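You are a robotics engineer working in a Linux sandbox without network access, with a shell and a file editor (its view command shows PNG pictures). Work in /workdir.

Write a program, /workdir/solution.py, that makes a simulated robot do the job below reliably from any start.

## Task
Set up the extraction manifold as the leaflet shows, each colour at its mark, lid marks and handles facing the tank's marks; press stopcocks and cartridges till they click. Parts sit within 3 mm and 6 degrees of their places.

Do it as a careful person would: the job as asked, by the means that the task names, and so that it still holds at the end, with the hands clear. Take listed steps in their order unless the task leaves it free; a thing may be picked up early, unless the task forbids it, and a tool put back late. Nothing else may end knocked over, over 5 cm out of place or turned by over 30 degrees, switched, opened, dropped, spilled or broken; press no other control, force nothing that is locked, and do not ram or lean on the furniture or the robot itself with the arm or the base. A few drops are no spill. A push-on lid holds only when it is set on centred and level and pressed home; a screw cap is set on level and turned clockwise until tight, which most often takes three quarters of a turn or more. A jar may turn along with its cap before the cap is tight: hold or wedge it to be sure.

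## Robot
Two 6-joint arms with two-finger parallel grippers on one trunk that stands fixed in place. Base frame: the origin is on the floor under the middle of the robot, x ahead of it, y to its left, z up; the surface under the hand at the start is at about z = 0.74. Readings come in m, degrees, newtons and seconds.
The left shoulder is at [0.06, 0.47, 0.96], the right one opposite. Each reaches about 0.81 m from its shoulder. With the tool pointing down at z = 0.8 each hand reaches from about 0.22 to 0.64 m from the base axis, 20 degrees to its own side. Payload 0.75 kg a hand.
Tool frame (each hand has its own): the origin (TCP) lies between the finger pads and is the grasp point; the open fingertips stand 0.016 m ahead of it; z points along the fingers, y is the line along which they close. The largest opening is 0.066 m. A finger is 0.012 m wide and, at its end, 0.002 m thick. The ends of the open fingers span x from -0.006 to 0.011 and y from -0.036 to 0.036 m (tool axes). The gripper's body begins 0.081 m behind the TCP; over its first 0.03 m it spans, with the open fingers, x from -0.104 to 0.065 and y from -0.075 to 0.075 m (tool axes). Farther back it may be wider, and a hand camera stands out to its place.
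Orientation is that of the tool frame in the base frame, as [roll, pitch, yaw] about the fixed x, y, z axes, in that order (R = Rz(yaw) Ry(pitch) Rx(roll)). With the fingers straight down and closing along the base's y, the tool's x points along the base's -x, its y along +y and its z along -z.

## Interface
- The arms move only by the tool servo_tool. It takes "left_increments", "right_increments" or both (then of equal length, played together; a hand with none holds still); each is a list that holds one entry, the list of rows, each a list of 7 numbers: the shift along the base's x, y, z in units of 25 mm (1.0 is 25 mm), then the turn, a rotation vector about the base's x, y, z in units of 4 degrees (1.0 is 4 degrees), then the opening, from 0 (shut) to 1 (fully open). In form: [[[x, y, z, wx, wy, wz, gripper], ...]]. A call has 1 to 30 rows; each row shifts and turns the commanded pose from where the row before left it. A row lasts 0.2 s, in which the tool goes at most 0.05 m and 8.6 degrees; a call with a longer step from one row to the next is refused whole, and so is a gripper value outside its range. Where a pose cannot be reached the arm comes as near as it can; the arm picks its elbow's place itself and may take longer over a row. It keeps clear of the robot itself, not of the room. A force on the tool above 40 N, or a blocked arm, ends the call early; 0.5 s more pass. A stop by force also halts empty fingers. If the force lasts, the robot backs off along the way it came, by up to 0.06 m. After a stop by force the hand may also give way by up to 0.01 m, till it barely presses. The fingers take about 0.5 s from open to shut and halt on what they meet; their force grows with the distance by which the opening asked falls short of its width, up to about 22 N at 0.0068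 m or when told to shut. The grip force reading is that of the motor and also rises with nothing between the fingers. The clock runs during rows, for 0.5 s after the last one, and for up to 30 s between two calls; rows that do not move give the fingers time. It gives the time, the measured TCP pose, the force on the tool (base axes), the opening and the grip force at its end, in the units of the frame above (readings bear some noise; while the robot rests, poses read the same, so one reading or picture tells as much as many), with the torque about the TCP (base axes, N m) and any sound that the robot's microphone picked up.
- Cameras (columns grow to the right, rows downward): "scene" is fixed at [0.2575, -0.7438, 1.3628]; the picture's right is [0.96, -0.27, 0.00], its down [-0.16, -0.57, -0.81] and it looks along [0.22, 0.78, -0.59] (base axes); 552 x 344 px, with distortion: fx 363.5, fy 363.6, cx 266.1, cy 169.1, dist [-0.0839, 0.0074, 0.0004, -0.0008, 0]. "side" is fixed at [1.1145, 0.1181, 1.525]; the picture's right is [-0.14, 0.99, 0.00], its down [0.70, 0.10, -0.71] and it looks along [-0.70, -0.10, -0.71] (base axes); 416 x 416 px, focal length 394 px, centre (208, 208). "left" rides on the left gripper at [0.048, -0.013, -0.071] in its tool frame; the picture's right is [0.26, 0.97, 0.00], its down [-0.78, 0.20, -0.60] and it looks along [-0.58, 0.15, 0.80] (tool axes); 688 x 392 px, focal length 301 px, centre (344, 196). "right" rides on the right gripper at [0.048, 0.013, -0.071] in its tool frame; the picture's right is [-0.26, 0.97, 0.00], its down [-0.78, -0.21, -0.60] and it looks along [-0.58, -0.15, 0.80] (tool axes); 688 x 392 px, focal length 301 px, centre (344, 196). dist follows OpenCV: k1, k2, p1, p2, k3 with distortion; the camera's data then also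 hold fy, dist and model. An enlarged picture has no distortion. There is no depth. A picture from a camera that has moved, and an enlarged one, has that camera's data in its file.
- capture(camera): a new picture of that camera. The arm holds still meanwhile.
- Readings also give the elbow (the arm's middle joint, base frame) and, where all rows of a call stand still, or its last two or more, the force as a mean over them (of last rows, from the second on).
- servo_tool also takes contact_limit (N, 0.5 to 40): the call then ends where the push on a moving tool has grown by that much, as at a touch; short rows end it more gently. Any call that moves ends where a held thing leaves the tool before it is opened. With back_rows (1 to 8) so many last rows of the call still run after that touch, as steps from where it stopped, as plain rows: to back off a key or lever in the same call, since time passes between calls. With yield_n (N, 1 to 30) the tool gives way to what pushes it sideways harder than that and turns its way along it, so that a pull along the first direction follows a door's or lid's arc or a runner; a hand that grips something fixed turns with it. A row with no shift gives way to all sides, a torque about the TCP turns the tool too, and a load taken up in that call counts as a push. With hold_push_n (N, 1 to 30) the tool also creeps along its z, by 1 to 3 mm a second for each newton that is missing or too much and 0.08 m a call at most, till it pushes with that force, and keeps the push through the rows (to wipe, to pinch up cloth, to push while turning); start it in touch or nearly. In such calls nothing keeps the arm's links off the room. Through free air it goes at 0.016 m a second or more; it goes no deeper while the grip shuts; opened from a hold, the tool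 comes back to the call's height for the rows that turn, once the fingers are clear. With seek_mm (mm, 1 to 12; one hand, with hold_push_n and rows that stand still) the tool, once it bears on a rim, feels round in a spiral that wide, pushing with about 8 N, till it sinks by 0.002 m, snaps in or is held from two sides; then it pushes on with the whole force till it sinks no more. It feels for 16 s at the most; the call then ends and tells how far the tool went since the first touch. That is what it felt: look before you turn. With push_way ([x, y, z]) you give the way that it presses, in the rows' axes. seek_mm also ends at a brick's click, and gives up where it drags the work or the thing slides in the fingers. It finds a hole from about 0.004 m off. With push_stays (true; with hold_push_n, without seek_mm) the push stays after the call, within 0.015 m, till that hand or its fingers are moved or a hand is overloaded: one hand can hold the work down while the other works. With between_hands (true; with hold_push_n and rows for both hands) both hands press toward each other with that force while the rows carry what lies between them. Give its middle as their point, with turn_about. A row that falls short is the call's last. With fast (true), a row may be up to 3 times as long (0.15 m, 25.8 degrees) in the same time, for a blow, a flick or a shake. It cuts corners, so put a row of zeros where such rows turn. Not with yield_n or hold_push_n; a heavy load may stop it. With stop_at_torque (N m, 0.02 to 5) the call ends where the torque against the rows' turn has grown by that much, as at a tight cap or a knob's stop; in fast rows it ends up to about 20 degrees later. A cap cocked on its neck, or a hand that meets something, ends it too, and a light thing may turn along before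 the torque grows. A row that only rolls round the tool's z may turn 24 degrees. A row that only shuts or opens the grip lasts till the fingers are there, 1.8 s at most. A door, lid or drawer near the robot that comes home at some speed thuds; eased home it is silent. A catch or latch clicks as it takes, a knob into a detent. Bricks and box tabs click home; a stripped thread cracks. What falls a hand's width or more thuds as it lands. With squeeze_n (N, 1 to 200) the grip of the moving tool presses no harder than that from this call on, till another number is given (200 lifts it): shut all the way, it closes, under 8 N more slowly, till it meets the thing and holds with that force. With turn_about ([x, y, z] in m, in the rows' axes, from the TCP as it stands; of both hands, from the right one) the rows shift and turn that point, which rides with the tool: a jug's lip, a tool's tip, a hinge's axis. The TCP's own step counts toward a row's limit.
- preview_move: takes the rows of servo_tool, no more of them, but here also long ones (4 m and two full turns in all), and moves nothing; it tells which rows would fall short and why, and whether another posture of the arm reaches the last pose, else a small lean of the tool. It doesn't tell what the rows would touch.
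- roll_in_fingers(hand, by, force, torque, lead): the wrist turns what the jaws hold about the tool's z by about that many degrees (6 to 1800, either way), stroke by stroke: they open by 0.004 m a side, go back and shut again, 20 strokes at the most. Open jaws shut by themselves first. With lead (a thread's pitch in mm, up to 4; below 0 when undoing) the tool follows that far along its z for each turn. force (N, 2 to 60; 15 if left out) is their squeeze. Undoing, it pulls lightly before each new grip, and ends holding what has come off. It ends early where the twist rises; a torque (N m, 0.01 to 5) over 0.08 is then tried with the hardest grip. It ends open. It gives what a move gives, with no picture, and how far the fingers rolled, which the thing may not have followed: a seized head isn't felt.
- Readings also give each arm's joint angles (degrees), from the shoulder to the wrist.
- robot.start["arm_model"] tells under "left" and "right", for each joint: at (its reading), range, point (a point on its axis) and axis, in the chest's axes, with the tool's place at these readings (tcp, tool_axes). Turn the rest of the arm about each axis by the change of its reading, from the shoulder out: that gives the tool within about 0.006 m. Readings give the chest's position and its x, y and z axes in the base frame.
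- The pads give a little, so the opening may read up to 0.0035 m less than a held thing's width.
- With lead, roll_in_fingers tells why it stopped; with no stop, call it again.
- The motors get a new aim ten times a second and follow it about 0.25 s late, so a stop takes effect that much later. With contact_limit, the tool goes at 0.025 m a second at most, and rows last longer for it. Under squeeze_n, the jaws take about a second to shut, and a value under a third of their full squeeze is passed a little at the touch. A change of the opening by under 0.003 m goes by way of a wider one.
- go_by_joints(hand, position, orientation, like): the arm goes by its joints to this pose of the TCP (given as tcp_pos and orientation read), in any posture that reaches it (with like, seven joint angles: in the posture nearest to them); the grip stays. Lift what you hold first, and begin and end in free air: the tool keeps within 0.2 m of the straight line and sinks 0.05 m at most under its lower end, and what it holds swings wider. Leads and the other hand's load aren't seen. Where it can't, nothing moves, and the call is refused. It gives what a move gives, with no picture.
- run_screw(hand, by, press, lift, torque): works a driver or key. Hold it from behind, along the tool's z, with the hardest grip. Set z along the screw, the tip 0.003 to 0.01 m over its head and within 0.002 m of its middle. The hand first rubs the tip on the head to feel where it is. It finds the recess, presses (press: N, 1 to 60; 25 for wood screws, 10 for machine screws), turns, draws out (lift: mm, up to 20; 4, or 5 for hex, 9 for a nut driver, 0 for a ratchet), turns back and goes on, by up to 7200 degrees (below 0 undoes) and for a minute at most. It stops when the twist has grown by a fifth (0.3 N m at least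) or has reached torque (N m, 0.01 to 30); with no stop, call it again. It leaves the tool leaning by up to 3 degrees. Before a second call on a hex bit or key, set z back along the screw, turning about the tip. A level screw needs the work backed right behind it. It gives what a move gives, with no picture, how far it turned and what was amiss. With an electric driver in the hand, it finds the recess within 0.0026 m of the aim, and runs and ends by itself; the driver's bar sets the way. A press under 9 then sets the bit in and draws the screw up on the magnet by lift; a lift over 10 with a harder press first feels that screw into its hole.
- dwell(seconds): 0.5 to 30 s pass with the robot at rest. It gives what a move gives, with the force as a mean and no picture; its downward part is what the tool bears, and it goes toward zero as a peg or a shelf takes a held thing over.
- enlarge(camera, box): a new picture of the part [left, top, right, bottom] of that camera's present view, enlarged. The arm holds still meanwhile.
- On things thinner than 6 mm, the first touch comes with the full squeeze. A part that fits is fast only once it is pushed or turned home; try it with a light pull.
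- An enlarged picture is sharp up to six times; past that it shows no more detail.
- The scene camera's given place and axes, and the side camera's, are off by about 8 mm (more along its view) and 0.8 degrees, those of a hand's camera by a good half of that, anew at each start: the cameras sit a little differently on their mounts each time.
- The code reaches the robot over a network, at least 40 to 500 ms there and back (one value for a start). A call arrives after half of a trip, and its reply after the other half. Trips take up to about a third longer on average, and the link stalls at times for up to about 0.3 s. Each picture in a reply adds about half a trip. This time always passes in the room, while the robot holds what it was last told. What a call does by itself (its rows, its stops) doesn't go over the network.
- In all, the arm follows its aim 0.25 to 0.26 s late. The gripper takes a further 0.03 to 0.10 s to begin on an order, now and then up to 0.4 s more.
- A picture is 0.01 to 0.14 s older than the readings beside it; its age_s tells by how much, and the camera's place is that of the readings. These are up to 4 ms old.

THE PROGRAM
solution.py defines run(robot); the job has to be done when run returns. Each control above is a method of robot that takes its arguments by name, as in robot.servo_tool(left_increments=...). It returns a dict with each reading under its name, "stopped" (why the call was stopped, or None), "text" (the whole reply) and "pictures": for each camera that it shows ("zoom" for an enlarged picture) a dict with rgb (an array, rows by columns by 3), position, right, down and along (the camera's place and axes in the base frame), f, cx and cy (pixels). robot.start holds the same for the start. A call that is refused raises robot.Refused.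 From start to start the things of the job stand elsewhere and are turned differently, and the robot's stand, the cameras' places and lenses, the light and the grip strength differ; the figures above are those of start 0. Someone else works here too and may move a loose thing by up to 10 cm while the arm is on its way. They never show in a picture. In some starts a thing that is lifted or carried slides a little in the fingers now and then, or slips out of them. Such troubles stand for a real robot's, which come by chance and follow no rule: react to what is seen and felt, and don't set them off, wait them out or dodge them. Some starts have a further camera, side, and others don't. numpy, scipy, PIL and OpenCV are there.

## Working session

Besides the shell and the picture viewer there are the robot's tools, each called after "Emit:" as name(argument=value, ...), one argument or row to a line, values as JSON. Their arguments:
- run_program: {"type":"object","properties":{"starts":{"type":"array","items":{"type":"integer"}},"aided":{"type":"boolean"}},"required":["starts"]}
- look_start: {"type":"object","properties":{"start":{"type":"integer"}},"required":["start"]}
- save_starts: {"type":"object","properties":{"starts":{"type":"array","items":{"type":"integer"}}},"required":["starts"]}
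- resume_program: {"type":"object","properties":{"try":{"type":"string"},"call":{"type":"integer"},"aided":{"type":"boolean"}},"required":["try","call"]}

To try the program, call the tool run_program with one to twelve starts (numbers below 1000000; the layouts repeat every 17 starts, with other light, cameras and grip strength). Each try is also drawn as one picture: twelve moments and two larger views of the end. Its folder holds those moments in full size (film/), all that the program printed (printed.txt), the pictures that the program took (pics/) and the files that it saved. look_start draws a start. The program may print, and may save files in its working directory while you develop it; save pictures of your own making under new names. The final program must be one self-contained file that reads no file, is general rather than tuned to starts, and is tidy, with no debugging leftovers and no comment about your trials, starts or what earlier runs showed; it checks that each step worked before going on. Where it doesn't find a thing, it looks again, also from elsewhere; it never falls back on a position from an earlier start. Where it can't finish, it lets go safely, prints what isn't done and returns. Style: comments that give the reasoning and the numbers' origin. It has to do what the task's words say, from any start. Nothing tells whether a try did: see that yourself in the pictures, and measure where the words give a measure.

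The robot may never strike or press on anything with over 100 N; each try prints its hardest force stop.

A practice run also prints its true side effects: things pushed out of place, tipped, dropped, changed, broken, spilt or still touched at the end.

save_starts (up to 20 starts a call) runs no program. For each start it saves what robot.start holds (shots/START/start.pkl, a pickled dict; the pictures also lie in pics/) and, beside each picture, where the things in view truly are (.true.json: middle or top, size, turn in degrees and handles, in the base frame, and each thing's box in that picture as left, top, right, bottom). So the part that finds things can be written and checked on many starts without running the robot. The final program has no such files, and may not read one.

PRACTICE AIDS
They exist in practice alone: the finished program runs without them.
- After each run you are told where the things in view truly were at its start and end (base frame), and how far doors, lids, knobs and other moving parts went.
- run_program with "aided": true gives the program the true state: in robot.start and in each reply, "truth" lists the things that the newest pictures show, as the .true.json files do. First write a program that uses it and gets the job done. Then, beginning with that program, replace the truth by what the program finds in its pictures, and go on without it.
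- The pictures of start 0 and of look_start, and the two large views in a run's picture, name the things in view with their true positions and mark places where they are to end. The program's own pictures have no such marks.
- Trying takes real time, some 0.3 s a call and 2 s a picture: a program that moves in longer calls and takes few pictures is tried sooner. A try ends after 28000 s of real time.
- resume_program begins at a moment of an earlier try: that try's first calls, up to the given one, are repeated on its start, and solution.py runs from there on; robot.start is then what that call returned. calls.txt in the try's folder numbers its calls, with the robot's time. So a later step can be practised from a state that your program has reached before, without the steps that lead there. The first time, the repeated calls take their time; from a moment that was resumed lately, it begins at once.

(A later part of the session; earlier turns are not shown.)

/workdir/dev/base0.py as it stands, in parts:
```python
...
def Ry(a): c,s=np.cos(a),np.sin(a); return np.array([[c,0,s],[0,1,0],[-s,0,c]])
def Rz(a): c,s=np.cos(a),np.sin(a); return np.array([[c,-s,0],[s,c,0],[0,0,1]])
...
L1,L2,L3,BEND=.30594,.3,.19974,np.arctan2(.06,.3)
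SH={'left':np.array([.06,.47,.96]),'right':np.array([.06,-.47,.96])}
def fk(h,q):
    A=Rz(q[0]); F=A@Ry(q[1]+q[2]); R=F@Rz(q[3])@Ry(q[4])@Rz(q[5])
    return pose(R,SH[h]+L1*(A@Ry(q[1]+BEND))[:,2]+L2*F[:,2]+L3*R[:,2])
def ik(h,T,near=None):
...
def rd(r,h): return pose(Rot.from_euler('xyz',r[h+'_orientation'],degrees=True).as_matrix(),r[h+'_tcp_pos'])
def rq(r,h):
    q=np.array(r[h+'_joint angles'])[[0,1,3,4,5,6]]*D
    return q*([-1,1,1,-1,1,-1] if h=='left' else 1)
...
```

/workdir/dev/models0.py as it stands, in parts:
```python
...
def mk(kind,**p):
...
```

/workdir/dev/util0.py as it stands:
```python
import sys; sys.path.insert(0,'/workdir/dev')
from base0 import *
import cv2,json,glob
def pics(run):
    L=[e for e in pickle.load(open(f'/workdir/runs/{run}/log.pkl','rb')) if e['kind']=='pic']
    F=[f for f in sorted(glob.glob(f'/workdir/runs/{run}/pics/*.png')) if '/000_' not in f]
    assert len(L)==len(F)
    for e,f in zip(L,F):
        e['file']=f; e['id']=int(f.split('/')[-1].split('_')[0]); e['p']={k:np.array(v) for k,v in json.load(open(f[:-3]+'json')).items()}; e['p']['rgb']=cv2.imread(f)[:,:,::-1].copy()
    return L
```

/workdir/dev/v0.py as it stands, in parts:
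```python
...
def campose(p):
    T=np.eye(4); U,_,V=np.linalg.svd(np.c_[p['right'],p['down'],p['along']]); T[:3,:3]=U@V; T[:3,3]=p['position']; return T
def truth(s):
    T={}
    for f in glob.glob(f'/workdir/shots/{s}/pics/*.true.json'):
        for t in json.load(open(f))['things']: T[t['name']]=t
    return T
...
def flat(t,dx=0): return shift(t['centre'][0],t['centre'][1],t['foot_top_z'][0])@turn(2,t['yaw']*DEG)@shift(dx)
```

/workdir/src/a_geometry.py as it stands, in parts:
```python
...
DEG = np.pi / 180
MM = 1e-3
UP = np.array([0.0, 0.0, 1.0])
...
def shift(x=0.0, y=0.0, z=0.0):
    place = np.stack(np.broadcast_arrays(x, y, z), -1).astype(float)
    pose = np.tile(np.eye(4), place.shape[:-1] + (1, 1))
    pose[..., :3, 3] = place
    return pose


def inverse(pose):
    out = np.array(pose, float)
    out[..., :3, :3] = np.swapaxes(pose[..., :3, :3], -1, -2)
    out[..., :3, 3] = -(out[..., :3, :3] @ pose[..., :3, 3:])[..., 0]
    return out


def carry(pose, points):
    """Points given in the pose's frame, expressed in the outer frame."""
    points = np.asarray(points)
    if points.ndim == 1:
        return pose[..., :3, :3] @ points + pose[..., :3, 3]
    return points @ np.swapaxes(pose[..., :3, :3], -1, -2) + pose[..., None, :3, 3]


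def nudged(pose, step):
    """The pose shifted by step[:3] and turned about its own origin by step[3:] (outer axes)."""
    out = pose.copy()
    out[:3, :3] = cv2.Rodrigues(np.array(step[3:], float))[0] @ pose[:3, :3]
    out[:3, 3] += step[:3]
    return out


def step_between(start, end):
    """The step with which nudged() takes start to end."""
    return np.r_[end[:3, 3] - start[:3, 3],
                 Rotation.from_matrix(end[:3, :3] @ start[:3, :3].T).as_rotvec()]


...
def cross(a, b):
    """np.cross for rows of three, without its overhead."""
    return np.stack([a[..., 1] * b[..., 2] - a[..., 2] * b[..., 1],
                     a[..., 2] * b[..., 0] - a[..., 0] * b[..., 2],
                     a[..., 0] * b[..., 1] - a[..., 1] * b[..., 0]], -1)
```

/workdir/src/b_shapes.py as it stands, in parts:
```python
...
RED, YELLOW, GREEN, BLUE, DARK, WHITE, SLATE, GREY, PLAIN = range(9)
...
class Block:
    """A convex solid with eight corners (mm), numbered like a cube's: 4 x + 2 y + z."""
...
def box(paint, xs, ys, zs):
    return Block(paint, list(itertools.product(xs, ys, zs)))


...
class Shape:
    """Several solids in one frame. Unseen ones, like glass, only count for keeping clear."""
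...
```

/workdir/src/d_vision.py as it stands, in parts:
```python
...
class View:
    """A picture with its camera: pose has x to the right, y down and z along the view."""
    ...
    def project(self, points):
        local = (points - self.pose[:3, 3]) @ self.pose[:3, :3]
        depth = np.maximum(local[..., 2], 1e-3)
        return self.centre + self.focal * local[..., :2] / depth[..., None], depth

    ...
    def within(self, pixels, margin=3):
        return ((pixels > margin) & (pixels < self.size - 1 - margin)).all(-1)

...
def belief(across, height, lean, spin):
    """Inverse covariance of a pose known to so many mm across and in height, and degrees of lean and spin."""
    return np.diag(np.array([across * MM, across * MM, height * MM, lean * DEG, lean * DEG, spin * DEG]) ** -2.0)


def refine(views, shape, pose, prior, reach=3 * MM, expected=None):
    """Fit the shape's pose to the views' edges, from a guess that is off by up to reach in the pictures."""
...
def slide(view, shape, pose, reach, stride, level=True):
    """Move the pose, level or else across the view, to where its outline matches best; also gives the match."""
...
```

View /tmp/a.png

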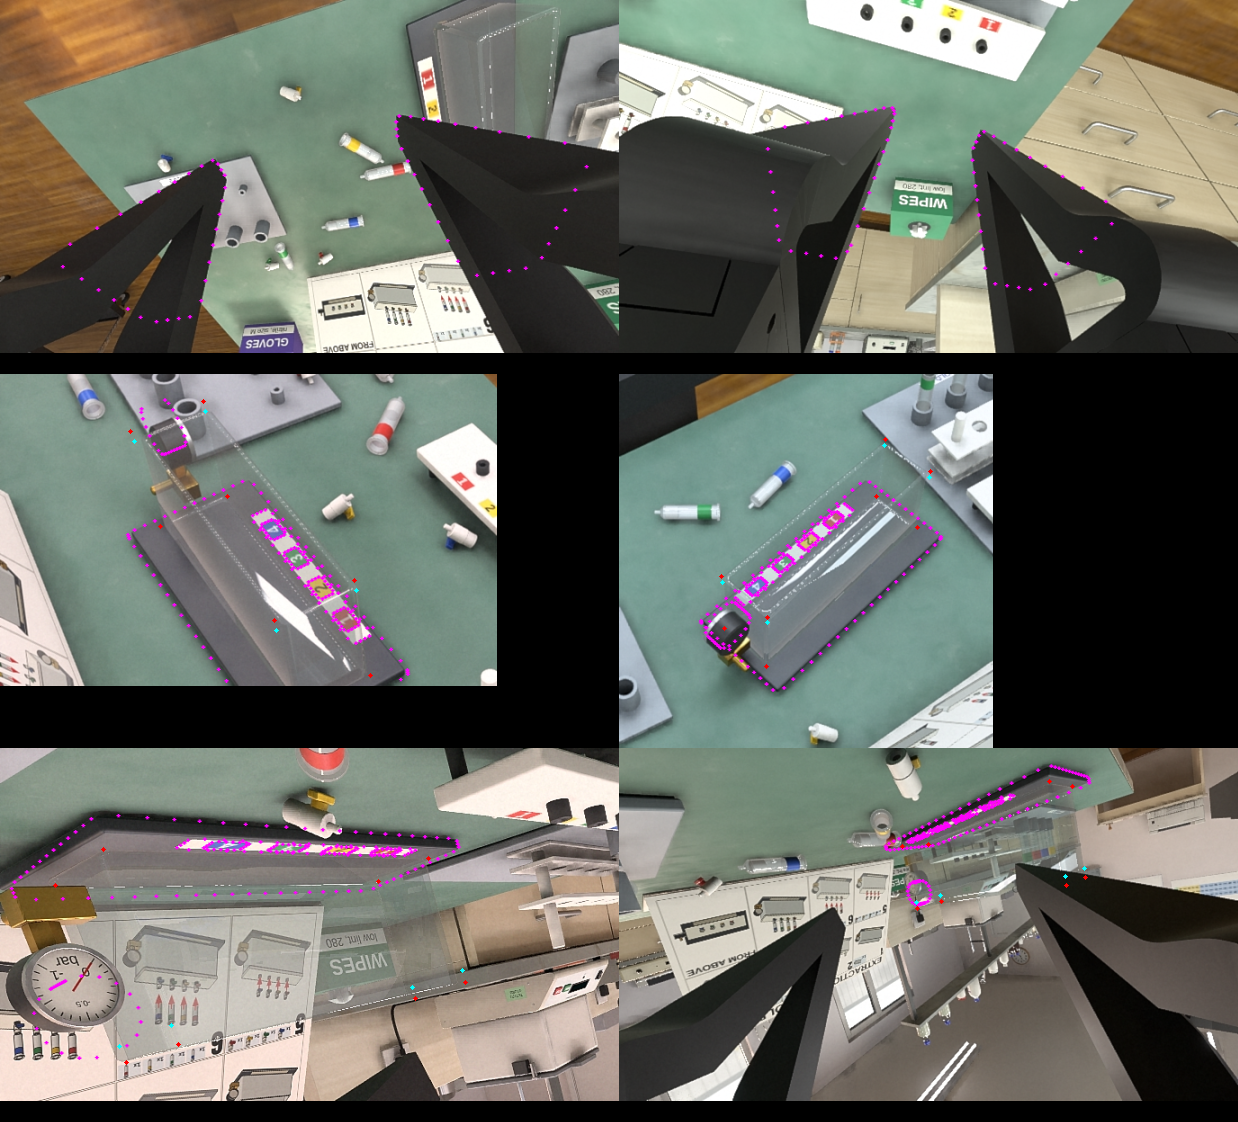

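```bash
cd /workdir/dev && cat > g4.py <<'E'
from v0 import *
def hand(o):
    S=[]
    for s in(-1,1):
        S.append(Block(DARK,[(-32,s*(o+4),-70),(-6,s*(o-2),1),(-32,s*(o+30),-70),(-6,s*(o+2),1),(23,s*(o+4),-70),(6,s*(o-2),1),(23,s*(o+30),-70),(6,s*(o+2),1)])); S.append(box(DARK,(0,31),sorted((s*(o+3),s*(o+26))),(-80,-56)))
    return Shape(S)
OUT={}
for run in ('005_start14','005_start9','005_start1','005_start6','006_start14','006_start0'):
    s=int(run.split('start')[1]); T=truth(s); T['x']={0:dict(centre=[.527,-.335],yaw=-88),14:dict(centre=[.475,-.31],yaw=-90),1:dict(centre=[.427,-.315],yaw=-95),6:dict(centre=[.425,-.31],yaw=-90),9:dict(centre=[.475,-.26],yaw=-90)}[s]; T['x']['foot_top_z']=[.74]
    G={}; d=pickle.load(open(f'/workdir/shots/{s}/start.pkl','rb'))
    for h in('left','right'):
        p=d['pictures'][h]; v=View(p,inverse(base0.rd(d,h))@campose(p)); S=mk('fing',open=64)
        P,m=slide(v,S,shift(z=.012),.012,.0007,False); G[h]=inverse(v.pose)@refine([v],S,P,belief(5,5,.05,.05),3*MM).pose
    log=pickle.load(open(f'/workdir/runs/{run}/log.pkl','rb'))
    for e in util0.pics(run):
        h=e['cam']
        if h not in G or e['box'] is not None: continue
        C=campose(e['p']); v=View(e['p'],C,screens=[(hand(e['state'][h+'_gripper_width']*500),C@G[h])]); fits={}
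        for kind,name in dict(lid='manifold lid',tank='glass manifold tank',rack='white tube rack',b1='manifold tube board',b2='x').items():
            if s==9 and kind=='tank': continue
            S=mk(kind); P=flat(T[name],-.016 if kind=='tank' else 0)
            if not v.within(v.project(carry(P,S.middle))[0],-80): continue
            Q,m=slide(v,S,P,.04,.002,level=False); f=refine([v],S,Q,belief(15,15,3,3),4*MM); f=refine([v],S,f.pose,belief(15,15,3,3),3*MM)
            if f.merit>.6 and f.count>90: fits[kind]=(f.pose,f.information,f.support,P)
        prev=[l for l in log if l['n']<e['n'] and l['kind']=='pic' and l['cam']==h]
        OUT.setdefault((s,h),[]).append(dict(C=C,st=e['state'],fits=fits,cmd=e['cmd'][h],prev=base0.rq(prev[-1]['state'],h) if prev else None))
pickle.dump(OUT,open('/tmp/cal.pkl','wb'))
E
python3 g4.py; cat > g5.py <<'E'
from v0 import *
OUT=pickle.load(open('/tmp/cal.pkl','rb')); U=np.array([MM,MM,MM,DEG,DEG,DEG])
for (s,h),L in OUT.items():
    if s not in (1,6): continue
    print(s,h)
    for o in L:
        q=base0.rq(o['st'],h); T=base0.rd(o['st'],h); H=np.zeros((6,6)); g=np.zeros(6)
        if not o['fits']: continue
        def res(x):
            Dl=nudged(T,x*U)@inverse(T)
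            return np.concatenate([np.linalg.cholesky(np.linalg.inv(np.linalg.inv(I)*4+np.diag((U*[.4,.4,.4,.1,.1,.3])**2))).T@step_between(Dl@F,P) for F,I,_,P in o['fits'].values()])
        r=least_squares(res,np.zeros(6),loss='soft_l1'); q2=base0.ik(h,nudged(T,r.x*U),q)
        print((q/DEG).round(0),r.x.round(1),((q2-q)/DEG).round(1) if q2 is not None else '',''.join('+' if a>0 else '-' for a in q-o['prev']) if o['prev'] is not None else '',len(o['fits']),round(r.cost))
E
python3 g5.py
```

```text
1 left
[-14.   3. 115. -12.  42. 141.] [-9.8  3.5  2.1  1.7 -3.5  0.1] [-1.3 -3.4  4.4  3.4 -4.3 -2.4]  2 10
[-21.  24.  76.  -0.  80.  82.] [-1.3 -2.   6.7  3.7 -1.3  0.9] [-1.9 -0.3 -0.7  3.9  1.4 -3.5] -+-++- 1 0
[-27.   4.  97.   7.  67. -33.] [-4.5 -6.4  5.8  1.8 -2.5  0.6] [-2.6 -1.2  0.9  3.7 -0.5 -4.3] --++-- 1 0
[-36. -22. 145.  45.  24. -23.] [-10.9  -5.9   1.4  -0.3  -2.   -1.7] [-3.1 -2.1  2.4  5.8 -0.  -6.4] --++-+ 1 0
[-37.  -3. 117.  25.  49. -53.] [ -6.8 -10.    5.3   0.8  -2.9  -0.4] [-3.5 -1.   1.1  4.8  0.1 -5.9] -+--+- 1 0
[-21.  25.  70.  -0.  86.  68.] [-1.6  0.4  6.5  2.6 -1.3  1.1] [-1.1 -0.8  0.1  2.8  0.4 -2.5] ++--++ 1 0
[ -28.    9.   99.   10.   61. -135.] [-5.5 -3.1  8.   1.1 -4.7  0.3] [-2.5 -3.   3.4  4.8 -3.1 -5.1] --++-- 2 7
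[-21.  26.  76.  -0.  79. -72.] [ 1.7 -5.9  5.3  2.5 -2.   0.7] [-1.8 -0.1 -0.9  3.1  0.1 -3.1] ++--++ 3 2
[  3.  -2. 123. -40.  47.  39.] [-12.   -1.4  -0.4   1.9  -0.5   0.1] [-1.2 -2.7  2.7  2.2 -1.8 -1.9] +-+--+ 1 0
[-27.  -2. 116.  10.  45. 100.] [-3.9  1.5  5.6  1.  -1.9 -0.3] [-0.9 -1.8  1.5  2.7 -0.6 -2.1] ---+-+ 3 4
[-17.   1. 116.  -8.  42.  76.] [-8.7 -1.6  5.4  2.7 -1.3  0.5] [-2.5 -2.2  1.5  5.8 -0.1 -6. ] ++---- 1 0
[-16.   5. 106.  -8.  55. -37.] [-4.8 -5.8  4.9  2.3 -1.9  0.6] [-2.6 -1.6  1.1  4.4 -1.1 -5. ] ++-++- 1 0
[-54.   2. 125.  53.  53.  -6.] [-8.9 -8.4  4.  -0.3 -2.6 -1.6] [-3.1 -0.8  1.5  3.2  0.6 -4.1] --++-+ 2 3
[-21.  16.  92.   1.  65. 155.] [ 2.8  2.6  6.3  2.  -1.3  0.4] [-0.7 -0.4 -0.6  2.7  0.7 -1.9] ++--++ 1 0
1 right
[ 62.   5. 118. -56.  27. -52.] [12.8 -9.8 -1.8 -1.8 -0.9 -1.5] [-1.5  0.5 -0.3 -0.7  1.2 -0.7]  3 4
[ 56.  25.  67. -12.  72. -56.] [ 2.5 -9.5 -5.2 -2.4  0.4 -0.2] [-0.4  0.2  0.5 -0.9  1.5 -0.6] -+-++- 1 0
[ 47.  27.  59.   1.  78. -38.] [ -0.7 -11.   -6.5  -1.7   0.8   0.2] [-0.6 -0.8  2.2 -0.4  0.4 -0.7] -+-+++ 2 2
[ 45.  28.  72.   6.  63. -56.] [ 3.2 -9.9 -5.8 -1.7  1.7  0.6] [-1.1  0.8 -0.7  0.4  2.4 -1.6] -+++-- 4 5
[  59.   32.   71.  -23.   62. -141.] [ 6.3 -4.7 -2.4 -2.5  0.3 -0.7] [-0.4  1.6 -2.5 -0.5  3.3 -0.8] ++---- 2 2
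[  40.   20.   76.   12.   65. -130.] [ 4.6 -6.2 -4.4 -1.6  1.7  0.9] [-1.   1.6 -2.2  0.1  3.3 -1.3] --++++ 3 3
[  54.   42.   51.  -12.   78. -143.] [ 5.9 -6.4 -3.2 -1.9  1.  -0.1] [-0.7  1.8 -2.8 -0.   3.1 -1.4] ++--+- 1 0
[34. 19. 90. 28. 51. 48.] [-5.  -0.7 -5.7 -1.2  1.5  1.6] [ 0.1  0.7 -0.5 -0.2  2.1 -0.6] --++-+ 1 0
[  55.   12.  110.  -35.   22. -114.] [10.2 -7.2 -5.2 -2.   0.2 -0.8] [-1.3  1.  -0.9  0.8  1.5 -2.1] +-+--- 3 6
[  51.   25.   84.   -8.   47. -109.] [ 6.1 -7.9 -5.6 -1.8  0.9  0. ] [-1.1  0.8 -0.8  0.3  1.8 -1.4] -+-+++ 2 2
[46. 25. 75.  2. 62. 91.] [-1.9 -1.6 -5.7 -2.5  1.2  0.5] [ 0.3  1.3 -1.6 -1.   2.9  0.2] ---+++ 1 0
[ 45.   7. 115.  13.  18.  -7.] [-2.8 -7.3 -7.2 -1.8  1.5  0.9] [-0.7  0.   0.3  1.3  2.2 -2.4] --++-- 2 1
[ 52.  57.  13.  -7. 104.  98.] [ -5.7 -12.2  -0.3  -1.2   1.2  -0.2] [-0.4 -7.9 15.4  0.3 -5.7  0.7] ++--++ 1 0
[ 52.  59.  12.  -6. 105. -23.] [  0.6 -10.    8.4  -0.4  -0.2  -0.1] [-0.5 -7.2 12.5 -0.2 -5.3  0.2] -+-++- 1 0
6 left
[-14.   3. 115. -12.  42. 140.] [-4.6 -1.5  6.2  3.5 -3.8 -3.2] [-2.1 -2.5  2.2  5.  -2.7 -0.8]  4 8
[-21.  23.  77.  -0.  80.  83.] [-0.  -3.1  5.6  3.2 -3.3 -2.7] [-2.1 -1.5  1.3  4.2 -1.8 -0.2] -+-++- 2 1
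[-27.   4.  97.   7.  67. -33.] [-4.4 -9.1  8.   3.1 -4.  -2.7] [-3.6 -1.6  1.3  5.3 -1.3 -2.3] --++-- 1 0
[-36. -22. 145.  45.  25. -23.] [-13.4 -15.    8.    2.   -3.2  -4.6] [-5.9 -2.3  1.5  7.3  1.9 -5.5] --++-+ 1 0
[-37.  -3. 118.  25.  49. -54.] [ -6.8 -14.8   9.1   2.2  -4.   -4. ] [-4.4 -1.2  1.1  6.  -0.3 -3.5] -+--+- 1 0
[-21.  25.  70.  -0.  86.  68.] [-5.3 -2.5  6.   3.  -4.6 -2.4] [-2.4 -3.4  4.4  4.5 -3.9 -0.6] ++--++ 2 7
[ -28.    9.   99.   10.   61. -135.] [ 0.3 -8.7  9.6  2.3 -3.7 -3.5] [-2.6 -1.2  0.6  4.3 -1.3 -0.7] --++-- 2 1
[-21.  26.  76.  -0.  79. -73.] [ 0.1 -5.2  6.6  2.5 -3.3 -2.8] [-2.1 -1.5  1.2  3.7 -1.8 -0.2] ++--++ 2 0
[  3.  -2. 123. -40.  47.  39.] [-11.2   0.4   0.1   4.6  -2.4  -2.7] [-1.8 -3.   2.7  4.1 -2.6  0.2] +-+--+ 1 0
[-27.  -2. 116.  10.  45. 100.] [-3.8 -5.6  8.8  2.5 -4.  -3.8] [-2.6 -2.1  1.8  5.1 -1.8 -1.5] ---+-+ 4 9
[-17.   1. 116.  -8.  42.  76.] [-8.  -3.3  6.2  3.6 -4.3 -3.1] [-2.8 -3.1  3.   6.2 -3.2 -2.6] ++---- 1 0
[-16.   5. 105.  -8.  55. -37.] [-5.2 -5.8  6.1  3.7 -3.8 -2.9] [-3.2 -2.3  2.1  5.5 -2.5 -2.1] ++-++- 1 0
[-55.   2. 125.  53.  53.  -6.] [-12.  -20.1   7.8   1.4  -3.   -4.8] [-4.8 -0.4  0.5  3.8  1.2 -2. ] --++-+ 1 0
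[-21.  16.  92.   1.  65. 155.] [-0.3 -2.1  7.6  2.5 -3.9 -3.2] [-1.9 -2.   1.8  4.  -2.3 -0. ] ++--++ 1 0
6 right
[ 66.   4. 120. -59.  26. -48.] [-11.9   5.6  -4.1   0.5  -1.    1.2] [ 2.2  0.2  1.3 -5.3 -0.1  5.9]  4 5
[ 52.  25.  63.   1.  77. -38.] [-4.4  3.7  2.4 -0.4 -1.3 -0.3] [ 1.3 -0.5  0.3 -1.6 -0.3  1.5] -+-+++ 2 3
[ 49.  26.  75.   6.  60. -57.] [-4.9  5.3 -3.2 -0.2 -1.5 -0.1] [ 1.3 -0.4  1.3 -1.9 -2.   1.8] -+++-- 2 5
[  44.   19.   78.   12.   63. -130.] [-6.2  1.  -3.3 -0.8 -2.5 -0.5] [ 1.7 -1.6  3.1 -3.1 -3.1  2.3] --++++ 4 6
[  58.   39.   55.  -12.   76. -143.] [-3.1  6.6 -3.5 -1.  -2.3 -0.2] [ 1.6  0.8 -0.6 -2.8 -0.1  2.1] ++--+- 1 0
[  59.   11.  112.  -36.   21. -112.] [-7.6  4.3 -1.9  0.8 -1.2  0.8] [ 1.4 -0.1  1.3 -5.9 -1.4  6.1] +-+--- 2 1
[  56.   24.   86.   -8.   46. -109.] [-6.1  2.3 -3.5  0.4 -1.9  0.1] [ 1.3 -0.8  2.4 -3.  -2.7  3. ] -+-+++ 3 8
[51. 24. 77.  3. 61. 91.] [-1.5  3.  -3.2  1.1 -2.  -0.2] [ 0.8 -1.   2.6 -1.3 -3.8  1.2] ---+++ 1 0
[ 56.  48.  29.  -7.  96. 100.] [-0.7  0.3 -2.7  1.9 -2.1 -0.7] [ 0.3 -4.9 10.1 -0.8 -7.7  1.9] ++--++ 1 0
[ 56.  51.  26.  -6.  97. -66.] [-5.2  4.1 -3.5 -0.  -1.8 -0.6] [ 1.2 -2.3  5.1 -1.6 -3.6  2. ] -+-++- 4 4
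[ 60.  31.  64. -13.  72. -97.] [-7.7  1.4  5.4 -0.5 -2.  -0.3] [ 1.6 -1.1  1.1 -2.4 -0.1  2.4] +-+--- 1 0
```

```bash
cd /workdir/dev && cat > g6.py <<'E'
from v0 import *
from base0 import Rz,Ry,L1,L2,L3,BEND,SH
OUT=pickle.load(open('/tmp/cal.pkl','rb')); U=np.array([MM,MM,MM,DEG,DEG,DEG])
def chain(h,q):
    A=Rz(q[0]); F=A@Ry(q[1]+q[2]); W=F@Rz(q[3]); R=W@Ry(q[4])@Rz(q[5]); S=SH[h]; E=S+L1*(A@Ry(q[1]+BEND))[:,2]; P=E+L2*F[:,2]
    return np.array([UP,A[:,1],A[:,1],F[:,2],W[:,1],R[:,2]]),np.array([S,S,E,P,P,P]),R
def torque(h,q):
    ax,pt,R=chain(h,q); S,E,P=pt[0],pt[2],pt[3]
    M=[(1,.79,S+.7*(E-S)),(2,.73,E+.63*(P-E)),(5,.96,P+R@[-.015,0,.09])]
    return np.array([sum(ax[j]@np.cross(c-pt[j],-9.81*m*UP) for k,m,c in M if k>=j) for j in range(6)])
def run(s,h,terms,show=False):
    L=[o for o in OUT[s,h] if o['fits']]; names=sorted({k for o in L for k in o['fits']})
    for o in L:
        o['q']=base0.rq(o['st'],h); o['T']=base0.rd(o['st'],h); o['tau']=torque(h,o['q']); o['dir']=np.sign(o['q']-o['prev']) if o['prev'] is not None else np.zeros(6); o['iF']=inverse(base0.fk(h,o['q']))
        o['W']={k:np.linalg.cholesky(np.linalg.inv(np.linalg.inv(I)*4+np.diag((U*[.1,.1,.1,.03,.03,.03])**2))).T for k,(F,I,_,P) in o['fits'].items()}
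        def res(x):
            Dl=nudged(o['T'],x*U)@inverse(o['T'])
            return np.concatenate([o['W'][k]@step_between(Dl@F,P) for k,(F,I,_,P) in o['fits'].items()])
    sig=dict(off=[2]*6,mount=[4,4,4,.5,.5,.5],comp=[0,.2,.3,2,2,3],back=[0,0,0,1,1,1],dir=[.5]*6,base=[3,3,3,.5,.5,.5],scale=[1]*6)
    n=len(terms)
    def res(x,detail=False):
        p={t:x[6*i:6*i+6]*sig[t] for i,t in enumerate(terms)}; z=np.zeros(6); out=[x[:6*n]]; ob=x[6*n:6*n+4*len(names)].reshape(-1,4); out.append(ob.ravel()); own=x[6*n+4*len(names):].reshape(-1,6); out.append(own.ravel())
        for o,w in zip(L,own):
            dq=p['off']+p.get('comp',z)*o['tau']+p.get('back',z)*np.tanh(o['tau']/.03)+p.get('dir',z)*o['dir']+p.get('scale',z)*(o['q']-[0,.3,1.5,0,1,0])+w*[.1,.1,.1,.2,.2,.2]
            Dl=base0.fk(h,o['q']+dq*DEG)@nudged(np.eye(4),p['mount']*U)@o['iF']
            if 'base' in p: Dl=nudged(shift(*SH[h]),p['base']*U)@shift(*-SH[h])@Dl
            for k,(F,I,_,P) in o['fits'].items():
                b=ob[names.index(k)]; out.append(o['W'][k]@step_between(Dl@F,nudged(P,np.r_[b[:3]*.5*MM,0,0,b[3]*.3*DEG])))
        return (p,own) if detail else np.concatenate(out)
    x=np.zeros(6*n+4*len(names)+6*len(L))
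    for it in range(3):
        r=res(x); J=np.array([(res(x+d*1e-3)-r)/1e-3 for d in np.eye(len(x))]).T; dx=0*x; w=np.ones(len(r))
        for k in range(6):
            dx=-np.linalg.solve((J.T*w)@J,(J.T*w)@r); w=1/np.sqrt(1+(r+J@dx)**2/4); w[:len(x)]=1
        x=x+dx
    r=res(x); p,own=res(x,True); cost=np.sum(8*(np.sqrt(1+r*r/4)-1))+np.linalg.slogdet((J.T*w)@J)[1]
    if show: print(s,h,len(L),' '.join(f'{k}{v.round(2)}' for k,v in p.items() if k!='mount'),'own',(own*[.1,.1,.1,.2,.2,.2]).std(0))
    return round(cost)
K=[(s,h) for s in(1,6,14) for h in('left','right')]
if __name__=='__main__':
    for t in ([],['comp'],['back'],['dir'],['base'],['scale'],['comp','back'],['comp','back','dir'],['comp','back','dir','scale'],['comp','back','dir','base']): print(t,[run(*k,['off','mount']+t) for k in K])
    for k in K: run(*k,['off','mount','comp','back','dir'],True)
E
time python3 g6.py
```

```text
[] [441, 454, 442, 379, 502, 445]
['comp'] [453, 462, 445, 384, 518, 459]
['back'] [455, 464, 455, 387, 516, 457]
['dir'] [466, 474, 459, 395, 527, 468]
['base'] [427, 442, 391, 358, 503, 443]
['scale'] [457, 455, 443, 390, 524, 465]
['comp', 'back'] [464, 470, 455, 392, 529, 469]
['comp', 'back', 'dir'] [487, 489, 472, 409, 554, 491]
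['comp', 'back', 'dir', 'scale'] [497, 481, 477, 419, 571, 507]
['comp', 'back', 'dir', 'base'] [472, 478, 434, 394, 556, 490]
1 left 14 off[-1.32 -0.61  1.01  3.06 -1.08 -2.52] comp[ 0.    0.01 -0.07 -0.18 -0.04  0.19] back[ 0.    0.    0.    0.   -0.02  0.05] dir[ 0.02 -0.03 -0.05  0.01 -0.06  0.02] own [0.03 0.05 0.02 0.05 0.07 0.05]
1 right 14 off[-0.44  1.23 -0.84 -0.27  2.04 -0.51] comp[ 0.   -0.12  0.1   0.14 -0.16 -0.04] back[ 0.    0.    0.   -0.03  0.22 -0.08] dir[-0.12  0.04  0.07 -0.03  0.    0.03] own [0.06 0.12 0.09 0.1  0.27 0.07]
6 left 14 off[-2.02 -1.7   1.8   4.09 -2.32 -0.1 ] comp[ 0.    0.1  -0.14  0.6   0.22 -0.11] back[ 0.    0.    0.   -0.14 -0.01 -0.09] dir[ 0.13 -0.   -0.01  0.08 -0.    0.11] own [0.05 0.05 0.03 0.11 0.08 0.14]
6 right 11 off[ 1.04 -1.34  1.28 -1.7  -1.65  1.26] comp[ 0.    0.02 -0.02  1.06 -0.24 -0.37] back[ 0.    0.    0.   -0.03  0.46  0.07] dir[ 0.05  0.02 -0.15 -0.01 -0.22 -0.03] own [0.04 0.04 0.02 0.04 0.08 0.06]
14 left 16 off[-0.08  0.52 -0.4   0.68  0.4   1.21] comp[ 0.   -0.02  0.02 -0.07 -0.18 -0.55] back[ 0.    0.    0.    0.01 -0.01 -0.02] dir[-0.06 -0.01  0.   -0.02 -0.01 -0.03] own [0.03 0.02 0.02 0.04 0.04 0.05]
14 right 15 off[ 0.61 -0.31  0.44 -1.41 -1.08 -3.84] comp[ 0.    0.03 -0.03  0.1  -0.21  1.14] back[ 0.    0.    0.   -0.05  0.07  0.06] dir[ 0.02 -0.06 -0.09  0.   -0.09  0.  ] own [0.03 0.03 0.03 0.04 0.05 0.07]
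real	1m44.662s
user	2m5.198s
sys	0m0.102s
```

```bash
cd /workdir && ls -la . src dev runs && wc -l src/* dev/*.py
```

```text
.:
total 48
drwxr-xr-x  8 agent agent 4096 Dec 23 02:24 .
drwxr-xr-x 22 root  root  4096 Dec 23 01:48 ..
drwxr-xr-x  2 agent agent 4096 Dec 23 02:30 dev
-rw-r--r--  1 agent agent  546 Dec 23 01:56 mont.py
drwxr-xr-x  2 agent agent 4096 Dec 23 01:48 pics
drwxr-xr-x 11 agent agent 4096 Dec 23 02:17 runs
drwxr-xr-x 19 agent agent 4096 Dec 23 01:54 shots
-rw-r--r--  1 agent agent 6352 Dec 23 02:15 solution.py
drwxr-xr-x  2 agent agent 4096 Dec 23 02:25 src
drwxr-xr-x  3 agent agent 4096 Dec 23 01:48 start0
-rw-r--r--  1 agent agent  628 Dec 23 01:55 tab.py

dev:
total 64
drwxr-xr-x 2 agent agent 4096 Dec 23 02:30 .
drwxr-xr-x 8 agent agent 4096 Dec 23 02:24 ..
-rw-r--r-- 1 agent agent  680 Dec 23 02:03 a1.py
-rw-r--r-- 1 agent agent 3961 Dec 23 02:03 base0.py
-rw-r--r-- 1 agent agent  426 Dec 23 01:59 e1.py
-rw-r--r-- 1 agent agent 1306 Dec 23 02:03 e2.py
-rw-r--r-- 1 agent agent 2391 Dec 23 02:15 e3.py
-rw-r--r-- 1 agent agent 1283 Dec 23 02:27 g1.py
-rw-r--r-- 1 agent agent 1565 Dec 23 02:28 g2.py
-rw-r--r-- 1 agent agent 1829 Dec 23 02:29 g3.py
-rw-r--r-- 1 agent agent 2096 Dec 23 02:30 g4.py
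-rw-r--r-- 1 agent agent  848 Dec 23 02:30 g5.py
-rw-r--r-- 1 agent agent 3201 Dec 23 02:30 g6.py
-rw-r--r-- 1 agent agent 2889 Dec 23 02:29 models0.py
-rw-r--r-- 1 agent agent  537 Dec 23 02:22 util0.py
-rw-r--r-- 1 agent agent 2907 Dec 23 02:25 v0.py

runs:
total 44
drwxr-xr-x 11 agent agent 4096 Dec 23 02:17 .
drwxr-xr-x  8 agent agent 4096 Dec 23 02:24 ..
drwxr-xr-x  4 agent agent 4096 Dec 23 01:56 002_start0
drwxr-xr-x  4 agent agent 4096 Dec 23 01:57 003_start0
drwxr-xr-x  4 agent agent 4096 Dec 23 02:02 004_start0
drwxr-xr-x  4 agent agent 4096 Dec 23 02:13 005_start1
drwxr-xr-x  4 agent agent 4096 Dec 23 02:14 005_start14
drwxr-xr-x  4 agent agent 4096 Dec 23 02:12 005_start6
drwxr-xr-x  4 agent agent 4096 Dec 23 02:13 005_start9
drwxr-xr-x  4 agent agent 4096 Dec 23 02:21 006_start0
drwxr-xr-x  4 agent agent 4096 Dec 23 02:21 006_start14

src:
total 32
drwxr-xr-x 2 agent agent  4096 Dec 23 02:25 .
drwxr-xr-x 8 agent agent  4096 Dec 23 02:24 ..
-rw-r--r-- 1 agent agent  2810 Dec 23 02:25 a_geometry.py
-rw-r--r-- 1 agent agent  7100 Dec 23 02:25 b_shapes.py
-rw-r--r-- 1 agent agent 12059 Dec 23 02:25 d_vision.py
   93 src/a_geometry.py
  127 src/b_shapes.py
  223 src/d_vision.py
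   11 dev/a1.py
   66 dev/base0.py
   12 dev/e1.py
   25 dev/e2.py
   35 dev/e3.py
   15 dev/g1.py
   19 dev/g2.py
   26 dev/g3.py
   27 dev/g4.py
   13 dev/g5.py
   42 dev/g6.py
   36 dev/models0.py
   10 dev/util0.py
   45 dev/v0.py
  825 total
```

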